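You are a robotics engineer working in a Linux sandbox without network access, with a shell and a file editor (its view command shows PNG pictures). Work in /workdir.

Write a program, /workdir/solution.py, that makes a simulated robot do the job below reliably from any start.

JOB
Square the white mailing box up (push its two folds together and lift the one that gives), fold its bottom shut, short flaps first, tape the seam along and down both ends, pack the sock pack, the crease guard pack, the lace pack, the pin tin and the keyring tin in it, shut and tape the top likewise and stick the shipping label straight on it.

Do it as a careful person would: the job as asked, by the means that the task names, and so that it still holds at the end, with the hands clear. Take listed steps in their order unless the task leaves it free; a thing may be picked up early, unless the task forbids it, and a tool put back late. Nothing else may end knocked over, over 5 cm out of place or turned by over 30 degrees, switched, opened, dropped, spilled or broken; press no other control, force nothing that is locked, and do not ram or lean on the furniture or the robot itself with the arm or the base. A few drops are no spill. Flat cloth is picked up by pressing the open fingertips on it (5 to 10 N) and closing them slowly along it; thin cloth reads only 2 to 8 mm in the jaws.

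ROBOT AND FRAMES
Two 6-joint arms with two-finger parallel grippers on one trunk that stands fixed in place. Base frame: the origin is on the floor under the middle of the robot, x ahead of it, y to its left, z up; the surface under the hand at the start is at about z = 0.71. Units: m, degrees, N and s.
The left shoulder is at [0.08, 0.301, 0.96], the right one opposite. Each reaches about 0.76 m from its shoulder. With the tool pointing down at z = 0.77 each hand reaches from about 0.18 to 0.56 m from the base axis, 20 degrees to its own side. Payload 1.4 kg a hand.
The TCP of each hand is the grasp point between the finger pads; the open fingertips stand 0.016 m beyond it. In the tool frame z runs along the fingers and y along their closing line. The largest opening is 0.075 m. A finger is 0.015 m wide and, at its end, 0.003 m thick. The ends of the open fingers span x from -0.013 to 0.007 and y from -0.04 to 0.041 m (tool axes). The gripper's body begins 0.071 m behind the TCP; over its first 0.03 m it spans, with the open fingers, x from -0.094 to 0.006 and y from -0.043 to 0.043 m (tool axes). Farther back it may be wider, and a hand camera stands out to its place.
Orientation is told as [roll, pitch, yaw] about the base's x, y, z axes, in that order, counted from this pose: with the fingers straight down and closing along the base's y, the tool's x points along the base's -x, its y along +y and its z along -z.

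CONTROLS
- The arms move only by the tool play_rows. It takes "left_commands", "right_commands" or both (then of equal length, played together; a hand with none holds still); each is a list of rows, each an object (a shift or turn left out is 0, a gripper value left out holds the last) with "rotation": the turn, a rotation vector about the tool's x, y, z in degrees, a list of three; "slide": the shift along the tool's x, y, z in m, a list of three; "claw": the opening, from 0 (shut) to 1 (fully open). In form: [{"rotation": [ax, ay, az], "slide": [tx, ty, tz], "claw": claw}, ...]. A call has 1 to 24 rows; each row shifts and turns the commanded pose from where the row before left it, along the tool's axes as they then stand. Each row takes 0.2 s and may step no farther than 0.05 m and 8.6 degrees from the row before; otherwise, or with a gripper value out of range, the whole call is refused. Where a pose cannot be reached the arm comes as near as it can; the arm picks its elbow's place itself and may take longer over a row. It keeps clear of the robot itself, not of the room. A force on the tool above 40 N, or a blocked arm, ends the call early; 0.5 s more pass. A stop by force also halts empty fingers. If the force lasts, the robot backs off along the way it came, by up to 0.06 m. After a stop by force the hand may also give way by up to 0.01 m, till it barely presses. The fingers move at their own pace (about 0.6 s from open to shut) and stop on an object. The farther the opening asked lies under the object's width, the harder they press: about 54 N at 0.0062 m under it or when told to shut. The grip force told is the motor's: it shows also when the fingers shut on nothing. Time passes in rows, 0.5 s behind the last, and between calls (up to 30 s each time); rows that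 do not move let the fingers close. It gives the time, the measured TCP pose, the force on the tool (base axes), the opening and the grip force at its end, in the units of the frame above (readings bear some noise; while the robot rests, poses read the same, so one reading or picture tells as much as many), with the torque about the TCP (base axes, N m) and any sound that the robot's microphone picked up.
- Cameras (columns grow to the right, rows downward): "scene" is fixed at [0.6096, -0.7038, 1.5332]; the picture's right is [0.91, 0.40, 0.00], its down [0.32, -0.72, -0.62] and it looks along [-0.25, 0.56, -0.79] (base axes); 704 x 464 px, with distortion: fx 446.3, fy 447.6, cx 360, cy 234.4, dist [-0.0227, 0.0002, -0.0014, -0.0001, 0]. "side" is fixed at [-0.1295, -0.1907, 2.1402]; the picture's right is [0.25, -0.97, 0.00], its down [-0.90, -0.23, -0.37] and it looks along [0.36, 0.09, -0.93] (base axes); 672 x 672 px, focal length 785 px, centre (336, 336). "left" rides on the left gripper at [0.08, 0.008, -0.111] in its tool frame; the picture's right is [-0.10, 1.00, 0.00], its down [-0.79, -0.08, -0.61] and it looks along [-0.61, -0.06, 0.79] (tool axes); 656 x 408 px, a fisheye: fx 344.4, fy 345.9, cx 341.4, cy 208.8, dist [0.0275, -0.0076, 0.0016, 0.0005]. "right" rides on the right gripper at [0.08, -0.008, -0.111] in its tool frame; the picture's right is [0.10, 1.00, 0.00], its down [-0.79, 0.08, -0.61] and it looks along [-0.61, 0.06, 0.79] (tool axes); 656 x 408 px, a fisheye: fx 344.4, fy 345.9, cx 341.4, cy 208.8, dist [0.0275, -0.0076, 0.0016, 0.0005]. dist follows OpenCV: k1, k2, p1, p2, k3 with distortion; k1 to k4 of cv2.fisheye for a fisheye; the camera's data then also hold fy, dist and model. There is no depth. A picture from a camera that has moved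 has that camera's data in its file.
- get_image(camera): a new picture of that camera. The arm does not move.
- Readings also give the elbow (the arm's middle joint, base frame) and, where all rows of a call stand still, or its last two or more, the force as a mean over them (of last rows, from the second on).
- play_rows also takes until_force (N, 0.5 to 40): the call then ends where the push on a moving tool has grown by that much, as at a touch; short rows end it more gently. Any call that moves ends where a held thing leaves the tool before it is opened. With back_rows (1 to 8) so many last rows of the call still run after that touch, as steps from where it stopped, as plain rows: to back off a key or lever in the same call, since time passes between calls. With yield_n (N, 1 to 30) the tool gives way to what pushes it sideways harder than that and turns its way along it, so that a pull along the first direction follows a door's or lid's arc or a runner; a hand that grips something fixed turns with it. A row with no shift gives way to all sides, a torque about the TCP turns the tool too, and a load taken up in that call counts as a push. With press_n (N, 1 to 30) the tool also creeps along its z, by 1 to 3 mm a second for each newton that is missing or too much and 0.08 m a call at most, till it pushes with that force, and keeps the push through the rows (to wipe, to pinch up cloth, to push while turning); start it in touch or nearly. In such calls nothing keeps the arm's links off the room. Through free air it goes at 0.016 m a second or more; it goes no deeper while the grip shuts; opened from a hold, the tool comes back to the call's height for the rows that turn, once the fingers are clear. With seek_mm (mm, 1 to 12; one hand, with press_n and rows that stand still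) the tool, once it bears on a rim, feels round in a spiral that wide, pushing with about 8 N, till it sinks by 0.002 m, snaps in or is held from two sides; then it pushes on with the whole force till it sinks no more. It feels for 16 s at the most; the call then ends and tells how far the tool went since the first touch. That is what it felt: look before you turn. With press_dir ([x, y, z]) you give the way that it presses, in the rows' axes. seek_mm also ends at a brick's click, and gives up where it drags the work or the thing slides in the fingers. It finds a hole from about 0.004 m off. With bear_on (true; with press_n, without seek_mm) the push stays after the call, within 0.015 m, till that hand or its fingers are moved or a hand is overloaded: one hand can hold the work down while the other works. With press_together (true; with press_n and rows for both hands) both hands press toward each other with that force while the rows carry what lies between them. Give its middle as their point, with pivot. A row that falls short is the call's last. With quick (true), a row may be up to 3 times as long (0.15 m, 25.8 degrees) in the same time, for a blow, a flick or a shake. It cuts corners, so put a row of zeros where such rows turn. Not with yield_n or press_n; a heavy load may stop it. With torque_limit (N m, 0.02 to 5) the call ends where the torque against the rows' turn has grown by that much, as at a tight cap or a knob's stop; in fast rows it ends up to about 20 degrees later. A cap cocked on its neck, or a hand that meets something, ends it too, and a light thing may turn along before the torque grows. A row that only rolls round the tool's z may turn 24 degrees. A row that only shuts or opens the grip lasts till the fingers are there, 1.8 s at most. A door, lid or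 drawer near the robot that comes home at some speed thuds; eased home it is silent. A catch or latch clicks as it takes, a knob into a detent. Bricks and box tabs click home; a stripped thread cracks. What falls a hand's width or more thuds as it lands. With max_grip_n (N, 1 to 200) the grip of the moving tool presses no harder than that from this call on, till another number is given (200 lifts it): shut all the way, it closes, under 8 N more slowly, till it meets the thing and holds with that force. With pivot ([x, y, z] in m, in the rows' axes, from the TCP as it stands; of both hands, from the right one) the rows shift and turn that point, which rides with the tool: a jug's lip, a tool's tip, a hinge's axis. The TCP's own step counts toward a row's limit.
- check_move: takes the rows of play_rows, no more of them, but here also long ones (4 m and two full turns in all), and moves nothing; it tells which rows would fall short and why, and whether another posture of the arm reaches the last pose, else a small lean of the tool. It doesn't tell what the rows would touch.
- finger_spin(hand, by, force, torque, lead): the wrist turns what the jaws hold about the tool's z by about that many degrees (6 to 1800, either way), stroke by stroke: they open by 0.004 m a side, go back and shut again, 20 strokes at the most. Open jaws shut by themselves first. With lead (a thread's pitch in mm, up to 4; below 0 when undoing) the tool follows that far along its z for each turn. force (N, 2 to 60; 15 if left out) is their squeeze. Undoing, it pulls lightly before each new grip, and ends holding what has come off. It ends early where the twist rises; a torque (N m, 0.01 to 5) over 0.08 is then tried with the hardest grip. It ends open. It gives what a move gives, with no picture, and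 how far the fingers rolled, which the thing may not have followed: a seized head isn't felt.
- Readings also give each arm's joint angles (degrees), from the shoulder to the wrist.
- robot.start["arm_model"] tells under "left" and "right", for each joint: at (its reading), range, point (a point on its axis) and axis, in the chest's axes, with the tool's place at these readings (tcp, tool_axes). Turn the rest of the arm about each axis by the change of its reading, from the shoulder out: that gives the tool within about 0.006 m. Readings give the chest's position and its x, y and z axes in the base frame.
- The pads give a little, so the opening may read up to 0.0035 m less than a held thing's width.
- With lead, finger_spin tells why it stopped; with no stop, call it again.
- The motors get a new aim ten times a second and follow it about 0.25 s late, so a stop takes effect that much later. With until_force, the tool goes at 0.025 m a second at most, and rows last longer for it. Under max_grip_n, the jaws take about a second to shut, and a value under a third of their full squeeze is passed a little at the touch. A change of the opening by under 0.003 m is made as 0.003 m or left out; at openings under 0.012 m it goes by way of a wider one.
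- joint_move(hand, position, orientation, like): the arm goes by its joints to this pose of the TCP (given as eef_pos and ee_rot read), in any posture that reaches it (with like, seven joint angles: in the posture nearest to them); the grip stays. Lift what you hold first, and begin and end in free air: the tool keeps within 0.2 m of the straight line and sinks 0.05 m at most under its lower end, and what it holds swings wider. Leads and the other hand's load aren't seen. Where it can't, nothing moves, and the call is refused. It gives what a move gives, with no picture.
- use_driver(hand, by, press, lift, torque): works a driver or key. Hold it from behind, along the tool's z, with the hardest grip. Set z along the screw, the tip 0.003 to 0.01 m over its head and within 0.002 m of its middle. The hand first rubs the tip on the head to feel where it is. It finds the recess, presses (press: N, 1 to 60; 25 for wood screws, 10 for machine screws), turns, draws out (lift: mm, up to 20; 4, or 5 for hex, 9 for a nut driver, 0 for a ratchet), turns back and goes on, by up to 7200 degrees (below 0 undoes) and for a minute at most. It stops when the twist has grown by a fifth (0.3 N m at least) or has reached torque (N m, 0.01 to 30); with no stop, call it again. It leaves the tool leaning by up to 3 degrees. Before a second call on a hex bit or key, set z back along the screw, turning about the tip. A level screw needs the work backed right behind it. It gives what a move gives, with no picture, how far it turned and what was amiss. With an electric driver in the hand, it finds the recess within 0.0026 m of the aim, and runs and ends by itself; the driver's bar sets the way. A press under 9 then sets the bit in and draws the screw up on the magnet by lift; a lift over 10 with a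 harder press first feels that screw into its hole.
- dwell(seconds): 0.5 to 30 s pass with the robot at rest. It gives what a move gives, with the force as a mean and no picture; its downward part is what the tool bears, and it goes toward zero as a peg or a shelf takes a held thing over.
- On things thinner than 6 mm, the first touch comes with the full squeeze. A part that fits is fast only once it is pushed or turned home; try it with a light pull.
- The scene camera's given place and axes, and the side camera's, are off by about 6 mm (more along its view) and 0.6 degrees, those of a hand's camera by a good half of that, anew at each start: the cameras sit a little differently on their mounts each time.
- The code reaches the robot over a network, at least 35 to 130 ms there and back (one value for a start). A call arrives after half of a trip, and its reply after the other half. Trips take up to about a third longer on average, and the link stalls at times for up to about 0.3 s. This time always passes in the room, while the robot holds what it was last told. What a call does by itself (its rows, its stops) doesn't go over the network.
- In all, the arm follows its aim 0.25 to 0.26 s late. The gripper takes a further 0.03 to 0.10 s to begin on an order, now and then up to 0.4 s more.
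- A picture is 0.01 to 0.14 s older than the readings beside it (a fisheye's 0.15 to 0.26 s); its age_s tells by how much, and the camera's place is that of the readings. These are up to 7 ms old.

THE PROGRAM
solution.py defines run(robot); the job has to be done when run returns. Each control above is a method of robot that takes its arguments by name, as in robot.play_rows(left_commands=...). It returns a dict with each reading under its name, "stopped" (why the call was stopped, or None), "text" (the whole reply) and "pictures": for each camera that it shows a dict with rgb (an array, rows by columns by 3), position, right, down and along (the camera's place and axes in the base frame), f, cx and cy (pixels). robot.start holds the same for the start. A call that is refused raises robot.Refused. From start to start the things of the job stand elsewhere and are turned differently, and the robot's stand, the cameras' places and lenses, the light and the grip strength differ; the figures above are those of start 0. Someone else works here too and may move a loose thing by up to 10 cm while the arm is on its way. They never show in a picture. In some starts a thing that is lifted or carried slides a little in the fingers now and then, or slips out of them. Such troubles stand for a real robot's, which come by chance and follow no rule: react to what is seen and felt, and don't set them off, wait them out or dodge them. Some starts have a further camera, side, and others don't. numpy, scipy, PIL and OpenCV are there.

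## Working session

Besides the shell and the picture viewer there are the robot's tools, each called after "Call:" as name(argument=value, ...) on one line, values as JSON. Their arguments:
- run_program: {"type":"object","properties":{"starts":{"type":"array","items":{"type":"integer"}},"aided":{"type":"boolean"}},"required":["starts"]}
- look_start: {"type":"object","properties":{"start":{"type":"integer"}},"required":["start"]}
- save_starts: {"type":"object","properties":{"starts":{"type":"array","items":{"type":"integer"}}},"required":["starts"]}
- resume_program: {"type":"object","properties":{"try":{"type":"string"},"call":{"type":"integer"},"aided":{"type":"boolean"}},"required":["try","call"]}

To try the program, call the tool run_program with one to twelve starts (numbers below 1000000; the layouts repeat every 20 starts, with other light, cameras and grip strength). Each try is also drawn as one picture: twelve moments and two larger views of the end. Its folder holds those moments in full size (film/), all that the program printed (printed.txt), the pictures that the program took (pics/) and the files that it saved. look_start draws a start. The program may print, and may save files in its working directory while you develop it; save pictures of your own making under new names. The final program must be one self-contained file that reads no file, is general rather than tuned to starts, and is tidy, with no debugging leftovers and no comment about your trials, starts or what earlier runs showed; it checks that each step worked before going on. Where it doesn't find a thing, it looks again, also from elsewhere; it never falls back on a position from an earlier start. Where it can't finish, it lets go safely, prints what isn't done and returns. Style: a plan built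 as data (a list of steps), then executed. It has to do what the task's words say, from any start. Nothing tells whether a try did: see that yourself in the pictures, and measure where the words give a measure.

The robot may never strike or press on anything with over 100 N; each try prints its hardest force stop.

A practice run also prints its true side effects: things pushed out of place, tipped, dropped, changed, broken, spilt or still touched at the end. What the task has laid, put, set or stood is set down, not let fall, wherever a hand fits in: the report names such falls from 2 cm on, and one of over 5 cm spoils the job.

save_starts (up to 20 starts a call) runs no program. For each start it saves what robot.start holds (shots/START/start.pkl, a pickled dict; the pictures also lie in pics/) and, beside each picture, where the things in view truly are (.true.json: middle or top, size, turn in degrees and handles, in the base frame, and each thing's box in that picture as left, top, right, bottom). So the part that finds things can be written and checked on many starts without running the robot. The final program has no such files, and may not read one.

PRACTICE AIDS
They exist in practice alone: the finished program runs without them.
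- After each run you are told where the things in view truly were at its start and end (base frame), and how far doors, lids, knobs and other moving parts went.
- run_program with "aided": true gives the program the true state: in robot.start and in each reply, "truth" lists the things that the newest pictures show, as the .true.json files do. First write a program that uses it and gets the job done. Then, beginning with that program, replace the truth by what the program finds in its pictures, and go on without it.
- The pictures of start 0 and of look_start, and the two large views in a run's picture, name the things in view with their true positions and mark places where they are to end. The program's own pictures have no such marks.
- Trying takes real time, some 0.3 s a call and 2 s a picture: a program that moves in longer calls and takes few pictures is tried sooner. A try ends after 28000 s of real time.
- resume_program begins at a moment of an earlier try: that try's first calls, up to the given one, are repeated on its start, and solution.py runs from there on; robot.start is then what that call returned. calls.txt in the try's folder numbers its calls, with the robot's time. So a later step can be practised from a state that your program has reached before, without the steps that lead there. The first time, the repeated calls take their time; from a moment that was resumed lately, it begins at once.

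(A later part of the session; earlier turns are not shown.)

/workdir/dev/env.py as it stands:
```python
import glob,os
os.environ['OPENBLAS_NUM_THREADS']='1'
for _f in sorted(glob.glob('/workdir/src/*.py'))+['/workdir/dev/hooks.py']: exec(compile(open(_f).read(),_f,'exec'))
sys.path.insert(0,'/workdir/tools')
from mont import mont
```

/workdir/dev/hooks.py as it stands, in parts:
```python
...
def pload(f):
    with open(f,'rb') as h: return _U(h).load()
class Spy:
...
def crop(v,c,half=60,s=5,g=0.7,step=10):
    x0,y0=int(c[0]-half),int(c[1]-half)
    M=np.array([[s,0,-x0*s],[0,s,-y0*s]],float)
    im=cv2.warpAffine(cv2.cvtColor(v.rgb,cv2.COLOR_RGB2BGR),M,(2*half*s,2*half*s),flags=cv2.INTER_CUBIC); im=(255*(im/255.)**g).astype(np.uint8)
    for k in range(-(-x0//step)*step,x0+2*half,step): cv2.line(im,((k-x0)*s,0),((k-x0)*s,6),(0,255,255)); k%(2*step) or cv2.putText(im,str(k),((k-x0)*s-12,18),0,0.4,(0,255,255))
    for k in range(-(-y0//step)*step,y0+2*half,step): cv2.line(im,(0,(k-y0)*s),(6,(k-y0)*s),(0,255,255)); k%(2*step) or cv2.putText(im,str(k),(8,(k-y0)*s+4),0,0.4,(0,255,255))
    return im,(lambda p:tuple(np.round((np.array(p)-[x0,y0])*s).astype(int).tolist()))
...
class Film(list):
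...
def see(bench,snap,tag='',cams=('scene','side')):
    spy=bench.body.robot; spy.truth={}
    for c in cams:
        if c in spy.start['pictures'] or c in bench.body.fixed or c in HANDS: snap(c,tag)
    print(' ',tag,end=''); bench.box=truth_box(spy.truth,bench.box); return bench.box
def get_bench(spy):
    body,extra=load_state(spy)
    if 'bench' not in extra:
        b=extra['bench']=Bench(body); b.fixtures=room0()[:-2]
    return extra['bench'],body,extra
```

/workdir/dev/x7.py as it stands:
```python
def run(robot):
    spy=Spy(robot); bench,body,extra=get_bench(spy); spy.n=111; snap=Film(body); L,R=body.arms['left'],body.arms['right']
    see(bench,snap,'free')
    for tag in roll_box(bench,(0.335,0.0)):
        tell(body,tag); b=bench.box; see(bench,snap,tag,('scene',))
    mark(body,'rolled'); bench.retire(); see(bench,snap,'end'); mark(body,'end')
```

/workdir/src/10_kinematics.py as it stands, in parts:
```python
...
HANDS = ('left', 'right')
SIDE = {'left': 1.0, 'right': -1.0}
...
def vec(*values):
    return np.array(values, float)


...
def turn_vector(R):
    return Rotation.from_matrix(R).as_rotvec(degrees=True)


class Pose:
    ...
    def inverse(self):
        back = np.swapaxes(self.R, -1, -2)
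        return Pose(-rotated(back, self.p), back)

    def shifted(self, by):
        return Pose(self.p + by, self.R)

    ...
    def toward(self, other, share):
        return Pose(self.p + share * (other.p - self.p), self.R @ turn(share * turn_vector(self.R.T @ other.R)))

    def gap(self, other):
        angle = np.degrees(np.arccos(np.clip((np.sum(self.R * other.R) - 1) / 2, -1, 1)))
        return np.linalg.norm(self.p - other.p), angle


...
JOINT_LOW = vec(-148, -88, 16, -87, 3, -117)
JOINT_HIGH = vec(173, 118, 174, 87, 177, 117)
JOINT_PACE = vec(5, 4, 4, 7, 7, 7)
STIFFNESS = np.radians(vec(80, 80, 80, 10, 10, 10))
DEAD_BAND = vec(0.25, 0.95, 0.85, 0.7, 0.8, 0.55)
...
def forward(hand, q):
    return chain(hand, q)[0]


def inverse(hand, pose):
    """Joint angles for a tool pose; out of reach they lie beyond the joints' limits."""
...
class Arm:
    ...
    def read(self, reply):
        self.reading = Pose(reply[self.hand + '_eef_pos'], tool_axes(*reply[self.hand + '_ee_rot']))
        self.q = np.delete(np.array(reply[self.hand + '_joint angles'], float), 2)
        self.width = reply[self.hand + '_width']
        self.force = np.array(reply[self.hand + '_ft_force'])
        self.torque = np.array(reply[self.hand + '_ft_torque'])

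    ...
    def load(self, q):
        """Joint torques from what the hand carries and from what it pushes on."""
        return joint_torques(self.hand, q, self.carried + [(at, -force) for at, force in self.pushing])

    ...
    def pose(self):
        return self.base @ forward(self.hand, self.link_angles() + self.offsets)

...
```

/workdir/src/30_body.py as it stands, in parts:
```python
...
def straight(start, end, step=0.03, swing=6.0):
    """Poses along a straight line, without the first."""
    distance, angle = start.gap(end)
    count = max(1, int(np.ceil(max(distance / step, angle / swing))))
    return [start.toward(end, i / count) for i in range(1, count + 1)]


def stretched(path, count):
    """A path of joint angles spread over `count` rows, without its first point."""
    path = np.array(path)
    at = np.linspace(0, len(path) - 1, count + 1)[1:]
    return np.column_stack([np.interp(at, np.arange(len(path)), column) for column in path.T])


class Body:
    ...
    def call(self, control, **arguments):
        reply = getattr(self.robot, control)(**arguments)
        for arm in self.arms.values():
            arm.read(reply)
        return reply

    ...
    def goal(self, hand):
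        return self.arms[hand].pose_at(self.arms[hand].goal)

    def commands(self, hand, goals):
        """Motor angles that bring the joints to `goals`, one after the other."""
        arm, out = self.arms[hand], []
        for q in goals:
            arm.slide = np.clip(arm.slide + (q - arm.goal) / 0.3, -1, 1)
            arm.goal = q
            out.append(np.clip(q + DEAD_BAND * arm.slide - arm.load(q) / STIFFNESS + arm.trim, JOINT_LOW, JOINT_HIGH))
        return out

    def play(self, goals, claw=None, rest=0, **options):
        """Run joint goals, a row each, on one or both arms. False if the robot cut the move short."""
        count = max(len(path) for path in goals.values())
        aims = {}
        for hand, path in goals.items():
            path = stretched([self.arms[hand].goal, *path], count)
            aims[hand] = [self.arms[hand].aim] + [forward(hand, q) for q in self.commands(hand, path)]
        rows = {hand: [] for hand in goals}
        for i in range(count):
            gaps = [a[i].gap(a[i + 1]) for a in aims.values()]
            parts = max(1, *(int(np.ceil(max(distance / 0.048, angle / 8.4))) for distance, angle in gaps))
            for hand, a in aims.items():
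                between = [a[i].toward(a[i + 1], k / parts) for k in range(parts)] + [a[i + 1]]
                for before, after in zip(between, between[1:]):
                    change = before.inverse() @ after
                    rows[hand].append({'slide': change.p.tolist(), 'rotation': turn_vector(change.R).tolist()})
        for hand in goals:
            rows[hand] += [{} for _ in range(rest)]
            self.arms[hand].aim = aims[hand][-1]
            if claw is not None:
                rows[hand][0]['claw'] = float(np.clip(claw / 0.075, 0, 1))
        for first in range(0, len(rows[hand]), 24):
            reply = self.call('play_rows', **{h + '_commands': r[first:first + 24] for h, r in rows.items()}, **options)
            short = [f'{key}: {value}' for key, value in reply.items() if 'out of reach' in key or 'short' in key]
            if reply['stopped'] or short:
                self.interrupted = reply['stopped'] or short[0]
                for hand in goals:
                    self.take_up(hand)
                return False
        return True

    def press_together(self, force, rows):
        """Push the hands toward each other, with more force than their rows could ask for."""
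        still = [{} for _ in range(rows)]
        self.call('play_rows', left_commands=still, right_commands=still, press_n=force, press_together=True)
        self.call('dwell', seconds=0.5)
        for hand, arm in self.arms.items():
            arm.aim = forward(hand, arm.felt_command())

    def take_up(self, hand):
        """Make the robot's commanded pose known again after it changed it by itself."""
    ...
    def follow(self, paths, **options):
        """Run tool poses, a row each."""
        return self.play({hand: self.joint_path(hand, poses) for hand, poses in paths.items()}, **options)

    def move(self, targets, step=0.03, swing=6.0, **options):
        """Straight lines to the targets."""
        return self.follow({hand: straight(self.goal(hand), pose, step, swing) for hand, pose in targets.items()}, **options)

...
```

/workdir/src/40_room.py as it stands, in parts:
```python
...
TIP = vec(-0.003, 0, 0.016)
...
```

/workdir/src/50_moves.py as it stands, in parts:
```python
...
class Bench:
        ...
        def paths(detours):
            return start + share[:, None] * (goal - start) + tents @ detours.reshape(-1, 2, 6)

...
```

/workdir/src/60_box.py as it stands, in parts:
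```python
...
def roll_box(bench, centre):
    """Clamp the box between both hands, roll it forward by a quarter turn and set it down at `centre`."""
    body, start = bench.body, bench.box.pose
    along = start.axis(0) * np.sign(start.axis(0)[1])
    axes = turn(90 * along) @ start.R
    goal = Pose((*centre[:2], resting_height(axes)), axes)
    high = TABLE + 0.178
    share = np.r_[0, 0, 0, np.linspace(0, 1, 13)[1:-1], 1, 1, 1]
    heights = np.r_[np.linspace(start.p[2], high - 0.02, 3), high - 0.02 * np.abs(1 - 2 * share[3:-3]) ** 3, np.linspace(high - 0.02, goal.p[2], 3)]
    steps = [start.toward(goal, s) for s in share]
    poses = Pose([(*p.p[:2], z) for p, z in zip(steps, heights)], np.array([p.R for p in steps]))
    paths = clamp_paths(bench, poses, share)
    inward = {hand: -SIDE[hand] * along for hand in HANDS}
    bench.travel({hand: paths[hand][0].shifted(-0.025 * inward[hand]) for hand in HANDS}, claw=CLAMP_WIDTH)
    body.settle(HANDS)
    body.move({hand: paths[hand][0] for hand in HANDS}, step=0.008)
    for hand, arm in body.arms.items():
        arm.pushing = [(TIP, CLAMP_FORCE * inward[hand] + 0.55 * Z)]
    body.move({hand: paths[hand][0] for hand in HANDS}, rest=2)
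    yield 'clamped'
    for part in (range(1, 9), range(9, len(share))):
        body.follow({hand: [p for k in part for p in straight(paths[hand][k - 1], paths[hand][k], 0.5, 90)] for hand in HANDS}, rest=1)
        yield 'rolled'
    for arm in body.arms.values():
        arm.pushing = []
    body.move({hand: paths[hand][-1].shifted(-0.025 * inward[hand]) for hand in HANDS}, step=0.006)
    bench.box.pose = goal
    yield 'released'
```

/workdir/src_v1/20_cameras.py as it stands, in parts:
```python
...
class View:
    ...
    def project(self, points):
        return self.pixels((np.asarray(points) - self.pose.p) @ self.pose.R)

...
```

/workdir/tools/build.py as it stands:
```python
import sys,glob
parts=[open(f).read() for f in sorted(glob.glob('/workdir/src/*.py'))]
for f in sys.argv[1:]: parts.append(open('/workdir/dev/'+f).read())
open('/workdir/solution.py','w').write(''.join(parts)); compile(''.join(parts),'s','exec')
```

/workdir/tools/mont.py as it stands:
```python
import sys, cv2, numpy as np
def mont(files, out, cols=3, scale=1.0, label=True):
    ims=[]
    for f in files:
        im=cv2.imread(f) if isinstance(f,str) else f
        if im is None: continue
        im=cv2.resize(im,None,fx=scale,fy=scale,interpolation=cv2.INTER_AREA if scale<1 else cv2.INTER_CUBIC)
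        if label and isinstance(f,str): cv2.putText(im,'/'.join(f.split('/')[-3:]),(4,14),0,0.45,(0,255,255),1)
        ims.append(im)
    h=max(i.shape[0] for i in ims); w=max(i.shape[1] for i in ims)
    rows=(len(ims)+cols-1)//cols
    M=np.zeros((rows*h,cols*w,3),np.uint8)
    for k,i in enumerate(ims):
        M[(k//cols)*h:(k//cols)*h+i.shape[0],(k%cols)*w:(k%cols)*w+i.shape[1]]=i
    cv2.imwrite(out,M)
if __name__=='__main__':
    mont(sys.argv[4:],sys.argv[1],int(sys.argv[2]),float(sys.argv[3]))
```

Call:
resume_program(try="018_start0", call=111, aided=true)

```text
start 0: the program ran to its end; ended at 205 s after 20 calls; force stops 0; side effects: none; picture: runs/020_start0/film.png
truly, at the start (base frame, m): white mailing box middle [0.335, 0.035, 0.712], turned -90.0 degrees; sock pack middle [0.445, 0.37, 0.735], turned -90.0 degrees; white mailing box inside top [0.29, 0.035, 0.798], turned -90.0 degrees; crease guard pack middle [0.35, 0.375, 0.733], turned -90.0 degrees; lace pack middle [0.26, 0.38, 0.729], turned -90.0 degrees; pin tin middle [0.405, 0.25, 0.729], turned -90.0 degrees; keyring tin middle [0.29, 0.255, 0.727], turned -90.0 degrees; shipping label middle [0.37, -0.512, 0.791], turned -90.0 degrees; prize board middle [0.35, 0.325, 0.713], turned -90.0 degrees; white mailing box back bottom flap middle [0.241, -0.135, 0.722], turned to 0.0 degrees (shut 90.0, open 0.0); white mailing box front bottom flap middle [0.241, 0.035, 0.712], turned to 0.0 degrees (shut 90.0, open 0.0); white mailing box left bottom flap middle [0.245, 0.07, 0.719], turned to 0.0 degrees (shut 90.0, open 0.0); white mailing box back wall middle [0.335, -0.135, 0.722], turned to 178.0 degrees (shut 90.0, open 0.0); white mailing box left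 wall middle [0.335, 0.07, 0.719], turned to 2.0 degrees (shut 90.0, open 0.0); white mailing box right bottom flap middle [0.245, -0.17, 0.715], turned to -0.0 degrees (shut 90.0, open 0.0); white mailing box right wall middle [0.335, -0.17, 0.715], turned to 2.0 degrees (shut 90.0, open 0.0)
truly, at the end (base frame, m): white mailing box middle [0.332, 0.082, 0.715], turned -85.0 degrees; sock pack middle [0.445, 0.37, 0.735], turned -90.0 degrees; white mailing box inside top [0.288, 0.076, 0.802], turned -85.0 degrees; crease guard pack middle [0.35, 0.375, 0.733], turned -90.0 degrees; lace pack middle [0.26, 0.38, 0.729], turned -90.0 degrees; pin tin middle [0.405, 0.25, 0.729], turned -90.0 degrees; keyring tin middle [0.29, 0.255, 0.727], turned -90.0 degrees; shipping label middle [0.37, -0.512, 0.791], turned -90.0 degrees; label feeder middle [0.396, -0.512, 0.753], turned -90.0 degrees; red tape gun middle [0.363, -0.365, 0.745], turned 0.0 degrees; tan work board middle [0.365, -0.44, 0.713], turned -90.0 degrees; prize board middle [0.35, 0.325, 0.713], turned -90.0 degrees; red t-shirt middle [0.474, 0.629, 0.75], its own corners (two of the hem, then the upper outer ends) [[0.555, 0.584, 0.716], [0.387, 0.559, 0.726], [0.41, 0.616, 0.715], [0.51, 0.629, 0.715]], the middle of its top edge [0.387, 0.689, 0.72], 19% lying open; white mailing box left wall middle [0.327, 0.145, 0.783], turned to 48.3 degrees (shut 90.0, open 0.0); white mailing box left bottom flap middle [0.237, 0.137, 0.783], turned to -0.0 degrees (shut 90.0, open 0.0); white mailing box left top flap middle [0.417, 0.152, 0.783], turned to 0.8 degrees (shut 90.0, open 0.0)
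truly, parts that move: white mailing box back bottom flap turns from 90 (shut) to 0 (open) degrees: 0 at the start, 0 to 0.2 on the way, 0.2 at the end; white mailing box front bottom flap turns from 90 (shut) to 0 (open) degrees: 0 at the start, 0 to 0 on the way, 0 at the end; white mailing box left bottom flap turns from 90 (shut) to 0 (open) degrees: 0 at the start, 0 to 0 on the way, -0 at the end; white mailing box back wall turns from 90 (shut) to 0 (open) degrees: 178 at the start, 86.9 to 178 on the way, 139.2 at the end; white mailing box left wall turns from 90 (shut) to 0 (open) degrees: 2 at the start, 2 to 93.1 on the way, 48.3 at the end; white mailing box right bottom flap turns from 90 (shut) to 0 (open) degrees: -0 at the start, -0 to -0 on the way, -0 at the end; white mailing box right wall turns from 90 (shut) to 0 (open) degrees: 2 at the start, 2 to 93.1 on the way, 40.8 at the end; white mailing box left top flap turns from 90 (shut) to 0 (open) degrees: 0.5 at the start, 0.5 to 1.9 on the way, 0.8 at the end
== RESUMED 108
  free   box [0.331 0.016 0.798] u [ 0.  1. -0.] w [ 1. -0.  0.] yaw 89.8 corner 86.9 fit mm 0.6/9 B:-0,-0,0,0 T:0,-0,0,-0
   clamp left [ -30.326   -4.502  -32.18  -144.447    0.04     0.011] 0.912930179790625
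   clamp right [-25.463 -14.845 -29.733  36.93    0.04    0.011] 0.9178158223545658
   clamp right [-20.466 -16.303 -30.466  40.231   0.015   0.006] 0.9797892100067519
   clamp left [ -43.66     1.4    -23.936 -132.834    0.015    0.006] 0.7319727316977109
   clamped l at [0.333 0.157 0.844] err mm [-1.  -0.3 -0. ] deg [-0.3 -0.1 -0.2] dq [ 0.2  0.5  0.1 -0.9 -0.3  0.3] F [0.4 6.4 2.1] w 0.0496
   clamped r at [ 0.329 -0.125  0.843] err mm [-4.  -0.4 -1.2] deg [ 0.1  0.8 -0. ] dq [ 0.1  0.3  0.7 -0.3 -0.1  0.2] F [ 0.1 -6.2  1.3] w 0.0503
  clamped   box [0.33  0.016 0.799] u [ 0.  1. -0.] w [ 1. -0. -0.] yaw 89.8 corner 89.9 fit mm 0.6/10 B:-0,-0,0,0 T:0,-0,0,-0
   rolled l at [0.366 0.139 0.931] err mm [-1.6 -9.9 11.3] deg [-3.6 -1.2 -1.5] dq [ 1.4 -0.1 -0.  -1.1 -3.5  0.3] F [-3.4 -0.2  0.2] w 0.0496
   rolled r at [ 0.362 -0.12   0.933] err mm [-4.8 12.  11.5] deg [ 4.2 -0.7  2.2] dq [ 1.2 -0.   0.1 -0.9 -4.2 -0.1] F [-3.4 -0.1 -0.3] w 0.0503
  rolled   box [ 0.343 -0.001  0.799] u [-0.15  0.99  0.  ] w [ 0.99  0.15 -0.  ] yaw 98.7 corner 94.5 fit mm 1.2/10 B:-0,0,0,0 T:0,-0,0,0
   rolled l at [0.393 0.133 0.859] err mm [11.3 -7.5 15.7] deg [-4.1 -0.7  2.1] dq [ 0.8  0.  -1.4  1.1 -5.  -0.4] F [-1.7  3.7  2.3] w 0.0496
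   rolled r at [ 0.404 -0.138  0.906] err mm [23.6  3.5 63.4] deg [10.6 -2.9 -6.1] dq [ -0.5  -3.7  -2.    8.1 -11.9  -5.6] F [-6.1 -8.  18.3] w 0.0491
  rolled   box [ 0.353 -0.006  0.798] u [-0.15  0.99 -0.  ] w [ 0.99  0.15 -0.04] yaw 98.5 corner 103.3 fit mm 0.9/10 B:-0,0,0,0 T:2,-0,0,0
   released l at [0.387 0.163 0.844] err mm [ 4.9 -2.6  1.1] deg [-0.3 -1.1  0.3] dq [ 0.2 -0.1 -0.5 -0.9 -0.7  0.4] F [-2.9 -1.8  1.7] w 0.0496
   released r at [ 0.389 -0.167  0.853] err mm [ 8.  -0.6 10.2] deg [ 2.3 -0.6 -1.3] dq [-0.5  0.3 -1.6  2.3 -2.3 -1.8] F [ 0.3 -1.7  1.7] w 0.0503
  released   box [0.339 0.013 0.771] u [-0.1   0.99  0.04] w [0.99 0.1  0.  ] yaw 96.0 corner 139.2 fit mm 0.9/9 B:-0,-0,0,0 T:1,0,1,0
== MARK rolled call 128 time 200.2
  end   box [0.337 0.024 0.779] u [-0.08  1.    0.03] w [1.   0.08 0.  ] yaw 94.8 corner 131.7 fit mm 0.9/5 B:-0,-0,0,0 T:1,0,1,0
== MARK end call 131 time 204.9
```

```bash
cd /workdir; tools/v 3 0.7 2 3 4 5 6 7
```

```text
8
```

View /workdir/view/a.png

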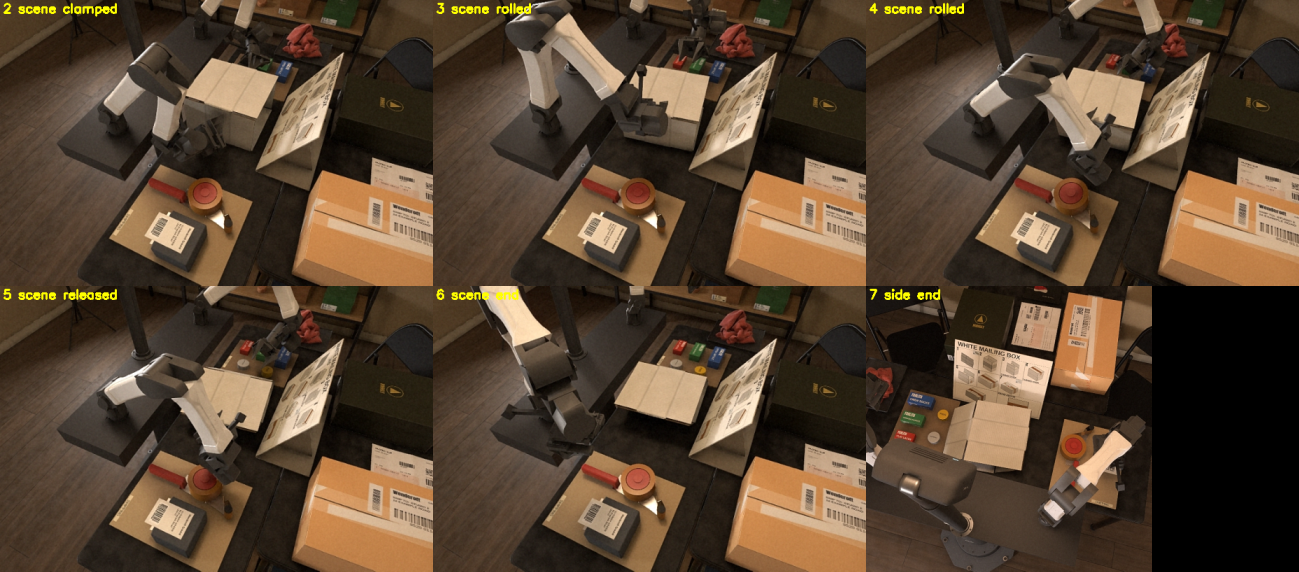

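```bash
cd /workdir; python3 - <<'E'
s=open('/workdir/src/30_body.py').read()
a=s.index('    def commands(self'); b=s.index('    def press_together')
s=s[:a]+'''    def commands(self, hand, goals):
        """Motor poses that bring the joints to `goals`, a row each. The slow wrist joints are led."""
        arm, out = self.arms[hand], []
        pace = np.gradient(np.vstack([arm.goal, goals]), axis=0)[1:]
        pace[-1] = 0
        for q, lead in zip(goals, np.clip(pace * JOINT_LAG, -4, 4)):
            arm.slide = np.clip(arm.slide + (q - arm.goal) / 0.3, -1, 1)
            arm.goal = q
            motors = q + lead + DEAD_BAND * arm.slide - arm.load(q) / STIFFNESS + arm.trim
            out.append(forward(hand, np.clip(motors, JOINT_LOW, JOINT_HIGH)))
        return out

    def play(self, goals, claw=None, rest=0, **options):
        """Run joint goals, a row each, on one or both arms. False if the robot cut the move short."""
        count = max(len(path) for path in goals.values())
        goals = {hand: stretched([self.arms[hand].goal, *path], count) for hand, path in goals.items()}
        parts = np.array_split(np.arange(count), int(np.ceil((count + rest) / 22)))
        for part in parts:
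            rows = self.rows({hand: path[part] for hand, path in goals.items()})
            for hand in rows:
                rows[hand] += [{} for _ in range(rest if part is parts[-1] else 0)]
                if claw is not None:
                    rows[hand][0]['claw'] = float(np.clip(claw / 0.075, 0, 1))
            if not self.send(rows, **options):
                return False
        return True

    def rows(self, goals):
        aims = {hand: [self.arms[hand].aim] + self.commands(hand, path) for hand, path in goals.items()}
        rows = {hand: [] for hand in goals}
        for steps in zip(*(zip(a, a[1:]) for a in aims.values())):
            gaps = [start.gap(end) for start, end in steps]
            parts = max(1, *(int(np.ceil(max(distance / 0.048, angle / 8.4))) for distance, angle in gaps))
            for hand, (start, end) in zip(aims, steps):
                between = [start.toward(end, k / parts) for k in range(parts)] + [end]
                for before, after in zip(between, between[1:]):
                    change = before.inverse() @ after
                    rows[hand].append({'slide': change.p.tolist(), 'rotation': turn_vector(change.R).tolist()})
                self.arms[hand].aim = end
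        return rows

    def send(self, rows, **options):
        for first in range(0, max(map(len, rows.values())), 24):
            reply = self.call('play_rows', **{h + '_commands': r[first:first + 24] for h, r in rows.items()}, **options)
            short = [f'{key}: {value}' for key, value in reply.items() if 'out of reach' in key or 'short' in key]
            if reply['stopped'] or short:
                self.interrupted = reply['stopped'] or short[0]
                for hand in rows:
                    self.take_up(hand)
                return False
        return True

'''+s[b:]
open('/workdir/src/30_body.py','w').write(s)
s=open('/workdir/src/10_kinematics.py').read()
s=s.replace("STIFFNESS =","JOINT_LAG = vec(0, 0, 0, 1.2, 1.2, 1.2)\nSTIFFNESS =")
open('/workdir/src/10_kinematics.py','w').write(s)
s=open('/workdir/src/60_box.py').read()
s=s.replace('''    for part in (range(1, 9), range(9, len(share))):
        body.follow({hand: [p for k in part for p in straight(paths[hand][k - 1], paths[hand][k], 0.5, 90)] for hand in HANDS}, rest=1)
''','''    for part in np.array_split(np.arange(1, len(share)), 6):
        body.follow({hand: [paths[hand][k - 1].toward(paths[hand][k], s / 4) for k in part for s in (1, 2, 3, 4)] for hand in HANDS})
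''')
open('/workdir/src/60_box.py','w').write(s)
E
python3 tools/build.py hooks.py x7.py
```

```text
(no output)
```

Call:
resume_program(try="018_start0", call=111, aided=true)

```text
start 0: the program ran to its end; ended at 217 s after 28 calls; force stops 0; side effects: none; picture: runs/021_start0/film.png
truly, at the start (base frame, m): white mailing box middle [0.335, 0.035, 0.712], turned -90.0 degrees; sock pack middle [0.445, 0.37, 0.735], turned -90.0 degrees; white mailing box inside top [0.29, 0.035, 0.798], turned -90.0 degrees; crease guard pack middle [0.35, 0.375, 0.733], turned -90.0 degrees; lace pack middle [0.26, 0.38, 0.729], turned -90.0 degrees; pin tin middle [0.405, 0.25, 0.729], turned -90.0 degrees; keyring tin middle [0.29, 0.255, 0.727], turned -90.0 degrees; shipping label middle [0.37, -0.512, 0.791], turned -90.0 degrees; prize board middle [0.35, 0.325, 0.713], turned -90.0 degrees; white mailing box back bottom flap middle [0.241, -0.135, 0.722], turned to 0.0 degrees (shut 90.0, open 0.0); white mailing box front bottom flap middle [0.241, 0.035, 0.712], turned to 0.0 degrees (shut 90.0, open 0.0); white mailing box left bottom flap middle [0.245, 0.07, 0.719], turned to 0.0 degrees (shut 90.0, open 0.0); white mailing box back wall middle [0.335, -0.135, 0.722], turned to 178.0 degrees (shut 90.0, open 0.0); white mailing box left wall middle [0.335, 0.07, 0.719], turned to 2.0 degrees (shut 90.0, open 0.0); white mailing box right bottom flap middle [0.245, -0.17, 0.715], turned to -0.0 degrees (shut 90.0, open 0.0); white mailing box right wall middle [0.335, -0.17, 0.715], turned to 2.0 degrees (shut 90.0, open 0.0)
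truly, at the end (base frame, m): white mailing box middle [0.321, 0.036, 0.712], turned -90.0 degrees; sock pack middle [0.445, 0.37, 0.735], turned -90.0 degrees; crease guard pack middle [0.35, 0.375, 0.733], turned -90.0 degrees; lace pack middle [0.26, 0.38, 0.729], turned -90.0 degrees; pin tin middle [0.405, 0.25, 0.729], turned -90.0 degrees; keyring tin middle [0.29, 0.255, 0.727], turned -90.0 degrees; shipping label middle [0.37, -0.512, 0.791], turned -90.0 degrees; label feeder middle [0.396, -0.512, 0.753], turned -90.0 degrees; red tape gun middle [0.363, -0.365, 0.745], turned 0.0 degrees; tan work board middle [0.365, -0.44, 0.713], turned -90.0 degrees; prize board middle [0.35, 0.325, 0.713], turned -90.0 degrees; white mailing box left bottom flap middle [0.231, 0.162, 0.798], turned to -0.0 degrees (shut 90.0, open 0.0); white mailing box left wall middle [0.321, 0.162, 0.798], turned to 93.1 degrees (shut 90.0, open 0.0); red t-shirt middle [0.474, 0.629, 0.75], its own corners (two of the hem, then the upper outer ends) [[0.555, 0.584, 0.716], [0.387, 0.559, 0.726], [0.41, 0.616, 0.715], [0.51, 0.629, 0.715]], the middle of its top edge [0.387, 0.689, 0.72], 19% lying open; white mailing box left top flap middle [0.411, 0.162, 0.798], turned to 0.6 degrees (shut 90.0, open 0.0); white mailing box right bottom flap middle [0.232, -0.082, 0.798], turned to -0.0 degrees (shut 90.0, open 0.0)
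truly, parts that move: white mailing box back bottom flap turns from 90 (shut) to 0 (open) degrees: 0 at the start, 0 to 0.1 on the way, 0.1 at the end; white mailing box front bottom flap turns from 90 (shut) to 0 (open) degrees: 0 at the start, 0 to 0 on the way, 0 at the end; white mailing box left bottom flap turns from 90 (shut) to 0 (open) degrees: 0 at the start, 0 to 0 on the way, -0 at the end; white mailing box back wall turns from 90 (shut) to 0 (open) degrees: 178 at the start, 86.9 to 178 on the way, 92.6 at the end; white mailing box left wall turns from 90 (shut) to 0 (open) degrees: 2 at the start, 2 to 93.1 on the way, 93.1 at the end; white mailing box right bottom flap turns from 90 (shut) to 0 (open) degrees: -0 at the start, -0 to -0 on the way, -0 at the end; white mailing box right wall turns from 90 (shut) to 0 (open) degrees: 2 at the start, 2 to 93.1 on the way, 87.4 at the end; white mailing box left top flap turns from 90 (shut) to 0 (open) degrees: 0.5 at the start, 0.5 to 0.9 on the way, 0.6 at the end
] dq [ 1.1 -0.3  0.3 -0.9 -3.8  0.3] F [-2.3  0.1  0.3] w 0.0503
  rolled   box [0.321 0.024 0.798] u [-0.  1. -0.] w [1. 0. 0.] yaw 90.2 corner 97.5 fit mm 1.3/10 B:-0,-0,0,0 T:0,-0,0,0
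   rolled l at [0.366 0.138 0.926] err mm [-5.5 -9.4 11. ] deg [-3.7  0.9 -1.2] dq [ 1.2  0.1 -0.2  1.4 -3.6 -0.4] F [-4.7 -0.5  0.7] w 0.0496
   rolled r at [ 0.366 -0.121  0.927] err mm [-5.3 12.8 10. ] deg [ 3.5 -0.2  1.9] dq [ 1.4 -0.1 -0.  -0.1 -3.6 -0.3] F [-3.4  0.6  1. ] w 0.0503
  rolled   box [0.321 0.024 0.798] u [-0.  1. -0.] w [1. 0. 0.] yaw 90.2 corner 97.5 fit mm 1.3/10 B:-0,-0,0,0 T:0,-0,0,0
   rolled l at [0.379 0.134 0.907] err mm [-1.2 -9.5 14.3] deg [-3.6  0.3  0.2] dq [ 1.2 -0.6  0.1  1.2 -3.9 -0.3] F [-3.9  0.1  1.2] w 0.0496
   rolled r at [ 0.378 -0.126  0.903] err mm [-1.6 11.7  9.6] deg [ 3.  -0.3  0.8] dq [ 1.3 -0.  -0.3  0.6 -3.1 -0.8] F [-3.4  1.4  0.3] w 0.0503
  rolled   box [0.321 0.023 0.798] u [-0.  1. -0.] w [1. 0. 0.] yaw 90.3 corner 98.2 fit mm 0.7/10 B:-0,-0,0,0 T:0,-0,0,0
   rolled l at [0.396 0.129 0.901] err mm [ 14.3 -11.9  35.3] deg [-7.  -1.6  3.7] dq [ 1.2 -2.  -0.8  2.1 -8.5 -0.8] F [-2.9 -0.8  7.9] w 0.0495
   rolled r at [ 0.391 -0.133  0.891] err mm [10.1  8.5 25.3] deg [ 5.4 -1.6 -2.7] dq [ 0.6 -1.3 -0.4  1.4 -6.5 -1.4] F [-3.5 -1.   6.1] w 0.0502
  rolled   box [0.328 0.02  0.801] u [-0.01  1.   -0.  ] w [ 1.    0.01 -0.08] yaw 90.3 corner 100.6 fit mm 1.0/10 B:-0,-0,0,0 T:0,1,0,6
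   rolled l at [0.399 0.125 0.898] err mm [ 16.5 -15.6  54.6] deg [-10.1  -0.8   4.9] dq [  1.6  -3.2  -1.    5.6 -11.8  -2.5] F [-5.7 -0.4 15.3] w 0.0486
   rolled r at [ 0.391 -0.136  0.87 ] err mm [10.7  5.2 26.7] deg [ 6.  -0.8 -3.3] dq [ 0.  -1.  -0.5  2.9 -6.9 -2.4] F [-2.6 -4.6  6.9] w 0.0508
  rolled   box [0.329 0.017 0.801] u [-0.01  1.   -0.  ] w [ 1.    0.01 -0.08] yaw 90.3 corner 102.6 fit mm 1.1/10 B:-0,-0,0,0 T:1,1,0,6
   released l at [0.399 0.154 0.901] err mm [ 16.8 -12.   57.9] deg [-9.3 -1.1  5. ] dq [  0.7  -3.6  -1.3   8.2 -10.8  -4.3] F [-4.8 -3.2 17.4] w 0.0486
   released r at [ 0.382 -0.165  0.845] err mm [1.5 1.  2. ] deg [ 0.1 -0.7 -0.1] dq [-0.  -0.4  0.  -0.4 -0.2  0. ] F [-2.9  1.6  1. ] w 0.0503
  released   box [0.329 0.032 0.803] u [-0.01  1.   -0.  ] w [ 1.    0.01 -0.08] yaw 90.3 corner 92.6 fit mm 0.7/10 B:-0,-0,0,0 T:1,1,0,8
== MARK rolled call 136 time 212.4
  end   box [0.321 0.04  0.798] u [-0.  1.  0.] w [ 1.  0. -0.] yaw 90.1 corner 86.9 fit mm 0.6/5 B:-0,-0,0,0 T:1,1,0,8
== MARK end call 139 time 217.1
```

```bash
cd /workdir; W=170 tools/p | head -16; python3 - <<'E'
exec(open('/workdir/dev/env.py').read())
V=pload(sorted(glob.glob('runs/*'))[-1]+'/views.pkl'); ims=[]
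for v in V[2:5]:
    for h in ('right',):
        im,f=crop(v,v.project(v.hands[h](TIP)),half=55,s=4,g=0.6,step=1000); ims.append(im)
mont(ims,'/workdir/view/a.png',3,1.0)
E
```

```text
# /workdir/runs/021_start0
== RESUMED 108
  free   box [0.331 0.016 0.798] u [ 0.  1. -0.] w [ 1. -0.  0.] yaw 89.8 corner 86.9 fit mm 0.6/9 B:-0,-0,0,0 T:0,-0,0,-0
   clamp left [ -30.326   -4.502  -32.18  -144.447    0.04     0.011] 0.912930179790625
   clamp right [-25.463 -14.845 -29.733  36.93    0.04    0.011] 0.9178158223545658
   clamp right [-20.466 -16.303 -30.466  40.231   0.015   0.006] 0.9797892100067519
   clamp left [ -43.66     1.4    -23.936 -132.834    0.015    0.006] 0.7319727316977109
   clamped l at [0.329 0.157 0.843] err mm [-4.8 -0.1 -1.5] deg [-0.   1.1 -0.1] dq [ 0.1 -0.1  0.6  1.  -0.1 -0.4] F [0.7 5.1 2.2] w 0.0496
   clamped r at [ 0.328 -0.125  0.844] err mm [-5.2 -0.3  0.1] deg [0.3 0.4 0.1] dq [ 0.1  0.3  1.  -1.1 -0.3  0.3] F [ 0.1 -5.9  0.9] w 0.0503
  clamped   box [0.33  0.016 0.799] u [ 0.01  1.   -0.  ] w [ 1.   -0.01  0.  ] yaw 89.7 corner 90.3 fit mm 1.1/10 B:-0,-0,0,0 T:0,-0,0,-0
   rolled l at [0.33  0.149 0.928] err mm [-9.6 -6.8  6.1] deg [-2.4  0.5 -3. ] dq [ 1.1 -0.1 -0.   0.9 -3.  -0.2] F [-1.1  0.5 -2. ] w 0.0496
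   rolled r at [ 0.332 -0.12   0.93 ] err mm [-7.2  5.6  7.4] deg [ 1.8 -0.8  2.8] dq [ 0.9 -0.3 -0.1 -0.3 -2.6 -0.1] F [-0.1 -0.4 -3.7] w 0.0503
  rolled   box [0.321 0.024 0.798] u [-0.  1. -0.] w [1. 0. 0.] yaw 90.2 corner 97.5 fit mm 1.3/10 B:-0,-0,0,0 T:0,-0,0,0
   rolled l at [0.349 0.143 0.936] err mm [-8.7 -8.2  9. ] deg [-3.4  0.5 -2.2] dq [ 1.1 -0.2  0.3  0.7 -3.5 -0. ] F [-2.8 -1.3  1.8] w 0.0496
   rolled r at [ 0.349 -0.12   0.939] err mm [-7.2  9.2 10.6] deg [ 3.6 -0.5  2.5] dq [ 1.1 -0.3  0.3 -0.9 -3.8  0.3] F [-2.3  0.1  0.3] w 0.0503
  rolled   box [0.321 0.024 0.798] u [-0.  1. -0.] w [1. 0. 0.] yaw 90.2 corner 97.5 fit mm 1.3/10 B:-0,-0,0,0 T:0,-0,0,0
```

View /workdir/view/a.png

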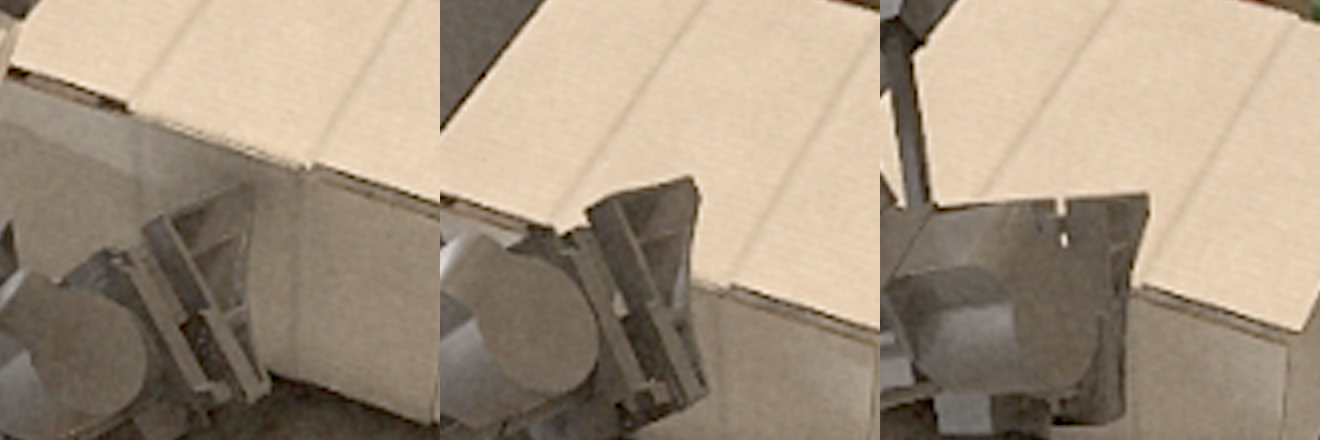

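```bash
cd /workdir; sed -n 112,122p runs/021_start0/calls.txt; cat > dev/x9.py <<'E'
def run(robot):
    spy=Spy(robot); bench,body,extra=get_bench(spy); snap=Film(body); L,R=body.arms['left'],body.arms['right']
    G={h:body.goal(h) for h in HANDS}
    def st(tag):
        print(tag,*['%s e%s F%s'%(h[0],((body.pose(h).p-body.goal(h).p)*1000).round(1),body.arms[h].force) for h in HANDS]); see(bench,snap,'',('scene',))
    for F in (6.5,10,15):
        for h,a in body.arms.items(): a.pushing=[(TIP,-SIDE[h]*F*Y+0.55*Z)]
        body.move(G,rest=2); st('F %.0f'%F)
        for dz in (0.008,0.02):
            body.move({h:G[h].shifted(dz*Z) for h in HANDS},step=0.004,rest=2); st(' dz %.3f'%dz)
        body.move(G,step=0.004,rest=1)
E
python3 tools/build.py hooks.py x9.py
```

```text
112 176.4 s get_image
113 176.4 s get_image
114 185.1 s play_rows
115 186.1 s play_rows
116 187.4 s play_rows
117 188.6 s play_rows
118 189.8 s play_rows
119 190.9 s play_rows
120 192.4 s play_rows
121 193.6 s play_rows
122 193.6 s get_image
```

Call:
resume_program(try="021_start0", call=121, aided=true)

```text
start 0: the program ran to its end; ended at 213 s after 21 calls; force stops 0; side effects: prize carton right is still touched; prize carton left is still touched; picture: runs/022_start0/film.png
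truly, at the start (base frame, m): white mailing box middle [0.335, 0.035, 0.712], turned -90.0 degrees; sock pack middle [0.445, 0.37, 0.735], turned -90.0 degrees; white mailing box inside top [0.29, 0.035, 0.798], turned -90.0 degrees; crease guard pack middle [0.35, 0.375, 0.733], turned -90.0 degrees; lace pack middle [0.26, 0.38, 0.729], turned -90.0 degrees; pin tin middle [0.405, 0.25, 0.729], turned -90.0 degrees; keyring tin middle [0.29, 0.255, 0.727], turned -90.0 degrees; shipping label middle [0.37, -0.512, 0.791], turned -90.0 degrees; prize board middle [0.35, 0.325, 0.713], turned -90.0 degrees; white mailing box back bottom flap middle [0.241, -0.135, 0.722], turned to 0.0 degrees (shut 90.0, open 0.0); white mailing box front bottom flap middle [0.241, 0.035, 0.712], turned to 0.0 degrees (shut 90.0, open 0.0); white mailing box left bottom flap middle [0.245, 0.07, 0.719], turned to 0.0 degrees (shut 90.0, open 0.0); white mailing box back wall middle [0.335, -0.135, 0.722], turned to 178.0 degrees (shut 90.0, open 0.0); white mailing box left wall middle [0.335, 0.07, 0.719], turned to 2.0 degrees (shut 90.0, open 0.0); white mailing box right bottom flap middle [0.245, -0.17, 0.715], turned to -0.0 degrees (shut 90.0, open 0.0); white mailing box right wall middle [0.335, -0.17, 0.715], turned to 2.0 degrees (shut 90.0, open 0.0)
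truly, at the end (base frame, m): white mailing box middle [0.337, 0.017, 0.715], turned -90.0 degrees; sock pack middle [0.445, 0.37, 0.735], turned -90.0 degrees; crease guard pack middle [0.35, 0.375, 0.733], turned -90.0 degrees; lace pack middle [0.26, 0.38, 0.729], turned -90.0 degrees; pin tin middle [0.405, 0.25, 0.729], turned -90.0 degrees; keyring tin middle [0.29, 0.255, 0.727], turned -90.0 degrees; shipping label middle [0.37, -0.512, 0.791], turned -90.0 degrees; white mailing box right wall middle [0.336, -0.106, 0.802], turned to 88.6 degrees (shut 90.0, open 0.0); white mailing box left wall middle [0.334, 0.138, 0.801], turned to 88.6 degrees (shut 90.0, open 0.0); white mailing box left bottom flap middle [0.244, 0.137, 0.8], turned to -0.0 degrees (shut 90.0, open 0.0); white mailing box right bottom flap middle [0.247, -0.106, 0.801], turned to -0.0 degrees (shut 90.0, open 0.0); white mailing box right top flap middle [0.426, -0.105, 0.804], turned to -0.0 degrees (shut 90.0, open 0.0); white mailing box left top flap middle [0.424, 0.138, 0.802], turned to 0.5 degrees (shut 90.0, open 0.0); white mailing box back wall middle [0.334, 0.015, 0.888], turned to 91.4 degrees (shut 90.0, open 0.0); white mailing box back bottom flap middle [0.24, 0.014, 0.887], turned to 0.0 degrees (shut 90.0, open 0.0); white mailing box back top flap middle [0.428, 0.016, 0.89], turned to 0.0 degrees (shut 90.0, open 0.0)
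truly, parts that move: white mailing box back bottom flap turns from 90 (shut) to 0 (open) degrees: 0 at the start, 0 to 0 on the way, 0 at the end; white mailing box front bottom flap turns from 90 (shut) to 0 (open) degrees: 0 at the start, 0 to 0 on the way, 0 at the end; white mailing box left bottom flap turns from 90 (shut) to 0 (open) degrees: 0 at the start, 0 to 0 on the way, -0 at the end; white mailing box back wall turns from 90 (shut) to 0 (open) degrees: 178 at the start, 86.9 to 178 on the way, 91.4 at the end; white mailing box left wall turns from 90 (shut) to 0 (open) degrees: 2 at the start, 2 to 93.1 on the way, 88.6 at the end; white mailing box right bottom flap turns from 90 (shut) to 0 (open) degrees: -0 at the start, -0 to -0 on the way, -0 at the end; white mailing box right wall turns from 90 (shut) to 0 (open) degrees: 2 at the start, 2 to 93.1 on the way, 88.6 at the end; white mailing box left top flap turns from 90 (shut) to 0 (open) degrees: 0.5 at the start, 0.5 to 0.5 on the way, 0.5 at the end
== RESUMED 121
F 6 l e[-4.7 -0.1 -1.5] F[0.8 6.4 1.9] r e[-5.1 -0.3  0. ] F[-0.8 -6.4  0.5]
     box [0.33  0.016 0.799] u [ 0.01  1.   -0.  ] w [ 1.   -0.01  0.  ] yaw 89.7 corner 90.3 fit mm 1.1/10 B:-0,-0,0,0 T:0,-0,0,-0
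 dz 0.008 l e[-3.6  0.  -1.6] F[ 0.6  5.6 -4.3] r e[-2.9 -0.3  0.5] F[ 0.7 -5.3 -2.8]
     box [0.332 0.016 0.807] u [-0.    1.   -0.01] w [1. 0. 0.] yaw 90.1 corner 90.9 fit mm 0.8/10 B:-0,-0,0,0 T:0,-0,0,0
 dz 0.020 l e[-4.7 -0.1 -2.6] F[ 1.9  6.2 -3.7] r e[-3.  -0.3  0.8] F[ 0.2 -5.8 -3.8]
     box [0.331 0.016 0.819] u [-0.    1.   -0.01] w [ 1.  0. -0.] yaw 90.2 corner 91.2 fit mm 1.3/10 B:-0,-0,0,0 T:0,-0,0,0
F 10 l e[ 0.8 -0.3 -1. ] F[-2.   8.2  0.2] r e[ 1.2 -0.4  1.3] F[-0.6 -9.4  2.1]
     box [0.336 0.016 0.8  ] u [ 0.    1.   -0.01] w [ 1.   -0.    0.01] yaw 89.8 corner 90.5 fit mm 0.7/10 B:-0,-0,0,0 T:0,-0,0,0
 dz 0.008 l e[-1.2 -0.5 -1.5] F[ 1.1  9.7 -4.5] r e[-1.8 -0.5  1.6] F[ 0.5 -9.3 -3. ]
     box [0.334 0.016 0.808] u [ 0.01  1.   -0.01] w [ 1.   -0.01  0.  ] yaw 89.5 corner 90.5 fit mm 0.7/10 B:-0,-0,0,0 T:0,-0,0,0
 dz 0.020 l e[-3.9 -0.3 -1.9] F[ 1.5 10.2 -4.4] r e[-3.5 -0.5 -0.2] F[  1.6 -10.   -3.8]
     box [0.331 0.016 0.819] u [ 0.    1.   -0.01] w [ 1. -0. -0.] yaw 89.9 corner 90.4 fit mm 0.7/10 B:-0,-0,0,0 T:0,-0,0,0
F 15 l e[-0.8 -0.8 -1.2] F[-2.1 13.6  1.9] r e[ 1.1 -0.2  1.5] F[ -0.1 -14.9   1.1]
     box [0.336 0.016 0.8  ] u [-0.    1.   -0.01] w [1.   0.   0.01] yaw 90.2 corner 91.1 fit mm 1.1/10 B:-0,-0,0,0 T:0,-0,0,0
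 dz 0.008 l e[-1.9 -0.9 -3. ] F[ 0.9 13.8 -4.5] r e[-1.9 -0.2  1.5] F[  0.  -14.1  -4.3]
     box [0.333 0.016 0.808] u [ 0.01  1.   -0.02] w [ 1.   -0.01  0.  ] yaw 89.6 corner 91.2 fit mm 1.3/10 B:-0,-0,0,0 T:0,-0,0,0
 dz 0.020 l e[-6.4 -0.9 -3.1] F[ 1.  14.3 -5.8] r e[-3.2 -0.2  0.5] F[  1.8 -16.   -3. ]
     box [0.33  0.016 0.819] u [-0.01  1.   -0.01] w [ 1.    0.01 -0.  ] yaw 90.5 corner 91.5 fit mm 1.1/10 B:-0,-0,0,0 T:0,-0,0,0
```

```bash
cd /workdir; W=120 tools/p | head -6
```

```text
# /workdir/runs/022_start0
== RESUMED 121
F 6 l e[-4.7 -0.1 -1.5] F[0.8 6.4 1.9] r e[-5.1 -0.3  0. ] F[-0.8 -6.4  0.5]
     box [0.33  0.016 0.799] u [ 0.01  1.   -0.  ] w [ 1.   -0.01  0.  ] yaw 89.7 corner 90.3 fit mm 1.1/10 B:-0,-0,0,0 
 dz 0.008 l e[-3.6  0.  -1.6] F[ 0.6  5.6 -4.3] r e[-2.9 -0.3  0.5] F[ 0.7 -5.3 -2.8]
     box [0.332 0.016 0.807] u [-0.    1.   -0.01] w [1. 0. 0.] yaw 90.1 corner 90.9 fit mm 0.8/10 B:-0,-0,0,0 T:0,-0,0,
```

```bash
cd /workdir; cat > dev/b3.py <<'E'
exec(open('/workdir/dev/env.py').read())
st=pickle.load(open('/workdir/shots/0/start.pkl','rb')); V=pload('/workdir/runs/021_start0/views.pkl')
sc,sd=V[-2],V[-1]; print(sc.name,sd.name)
ims=[crop(sc,(190,290),110,3,0.5,20)[0],crop(sd,(470,560),110,3,0.5,20)[0]]
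mont(ims,'/workdir/view/a.png',2,1.0)
E
python3 dev/b3.py
```

```text
scene side
```

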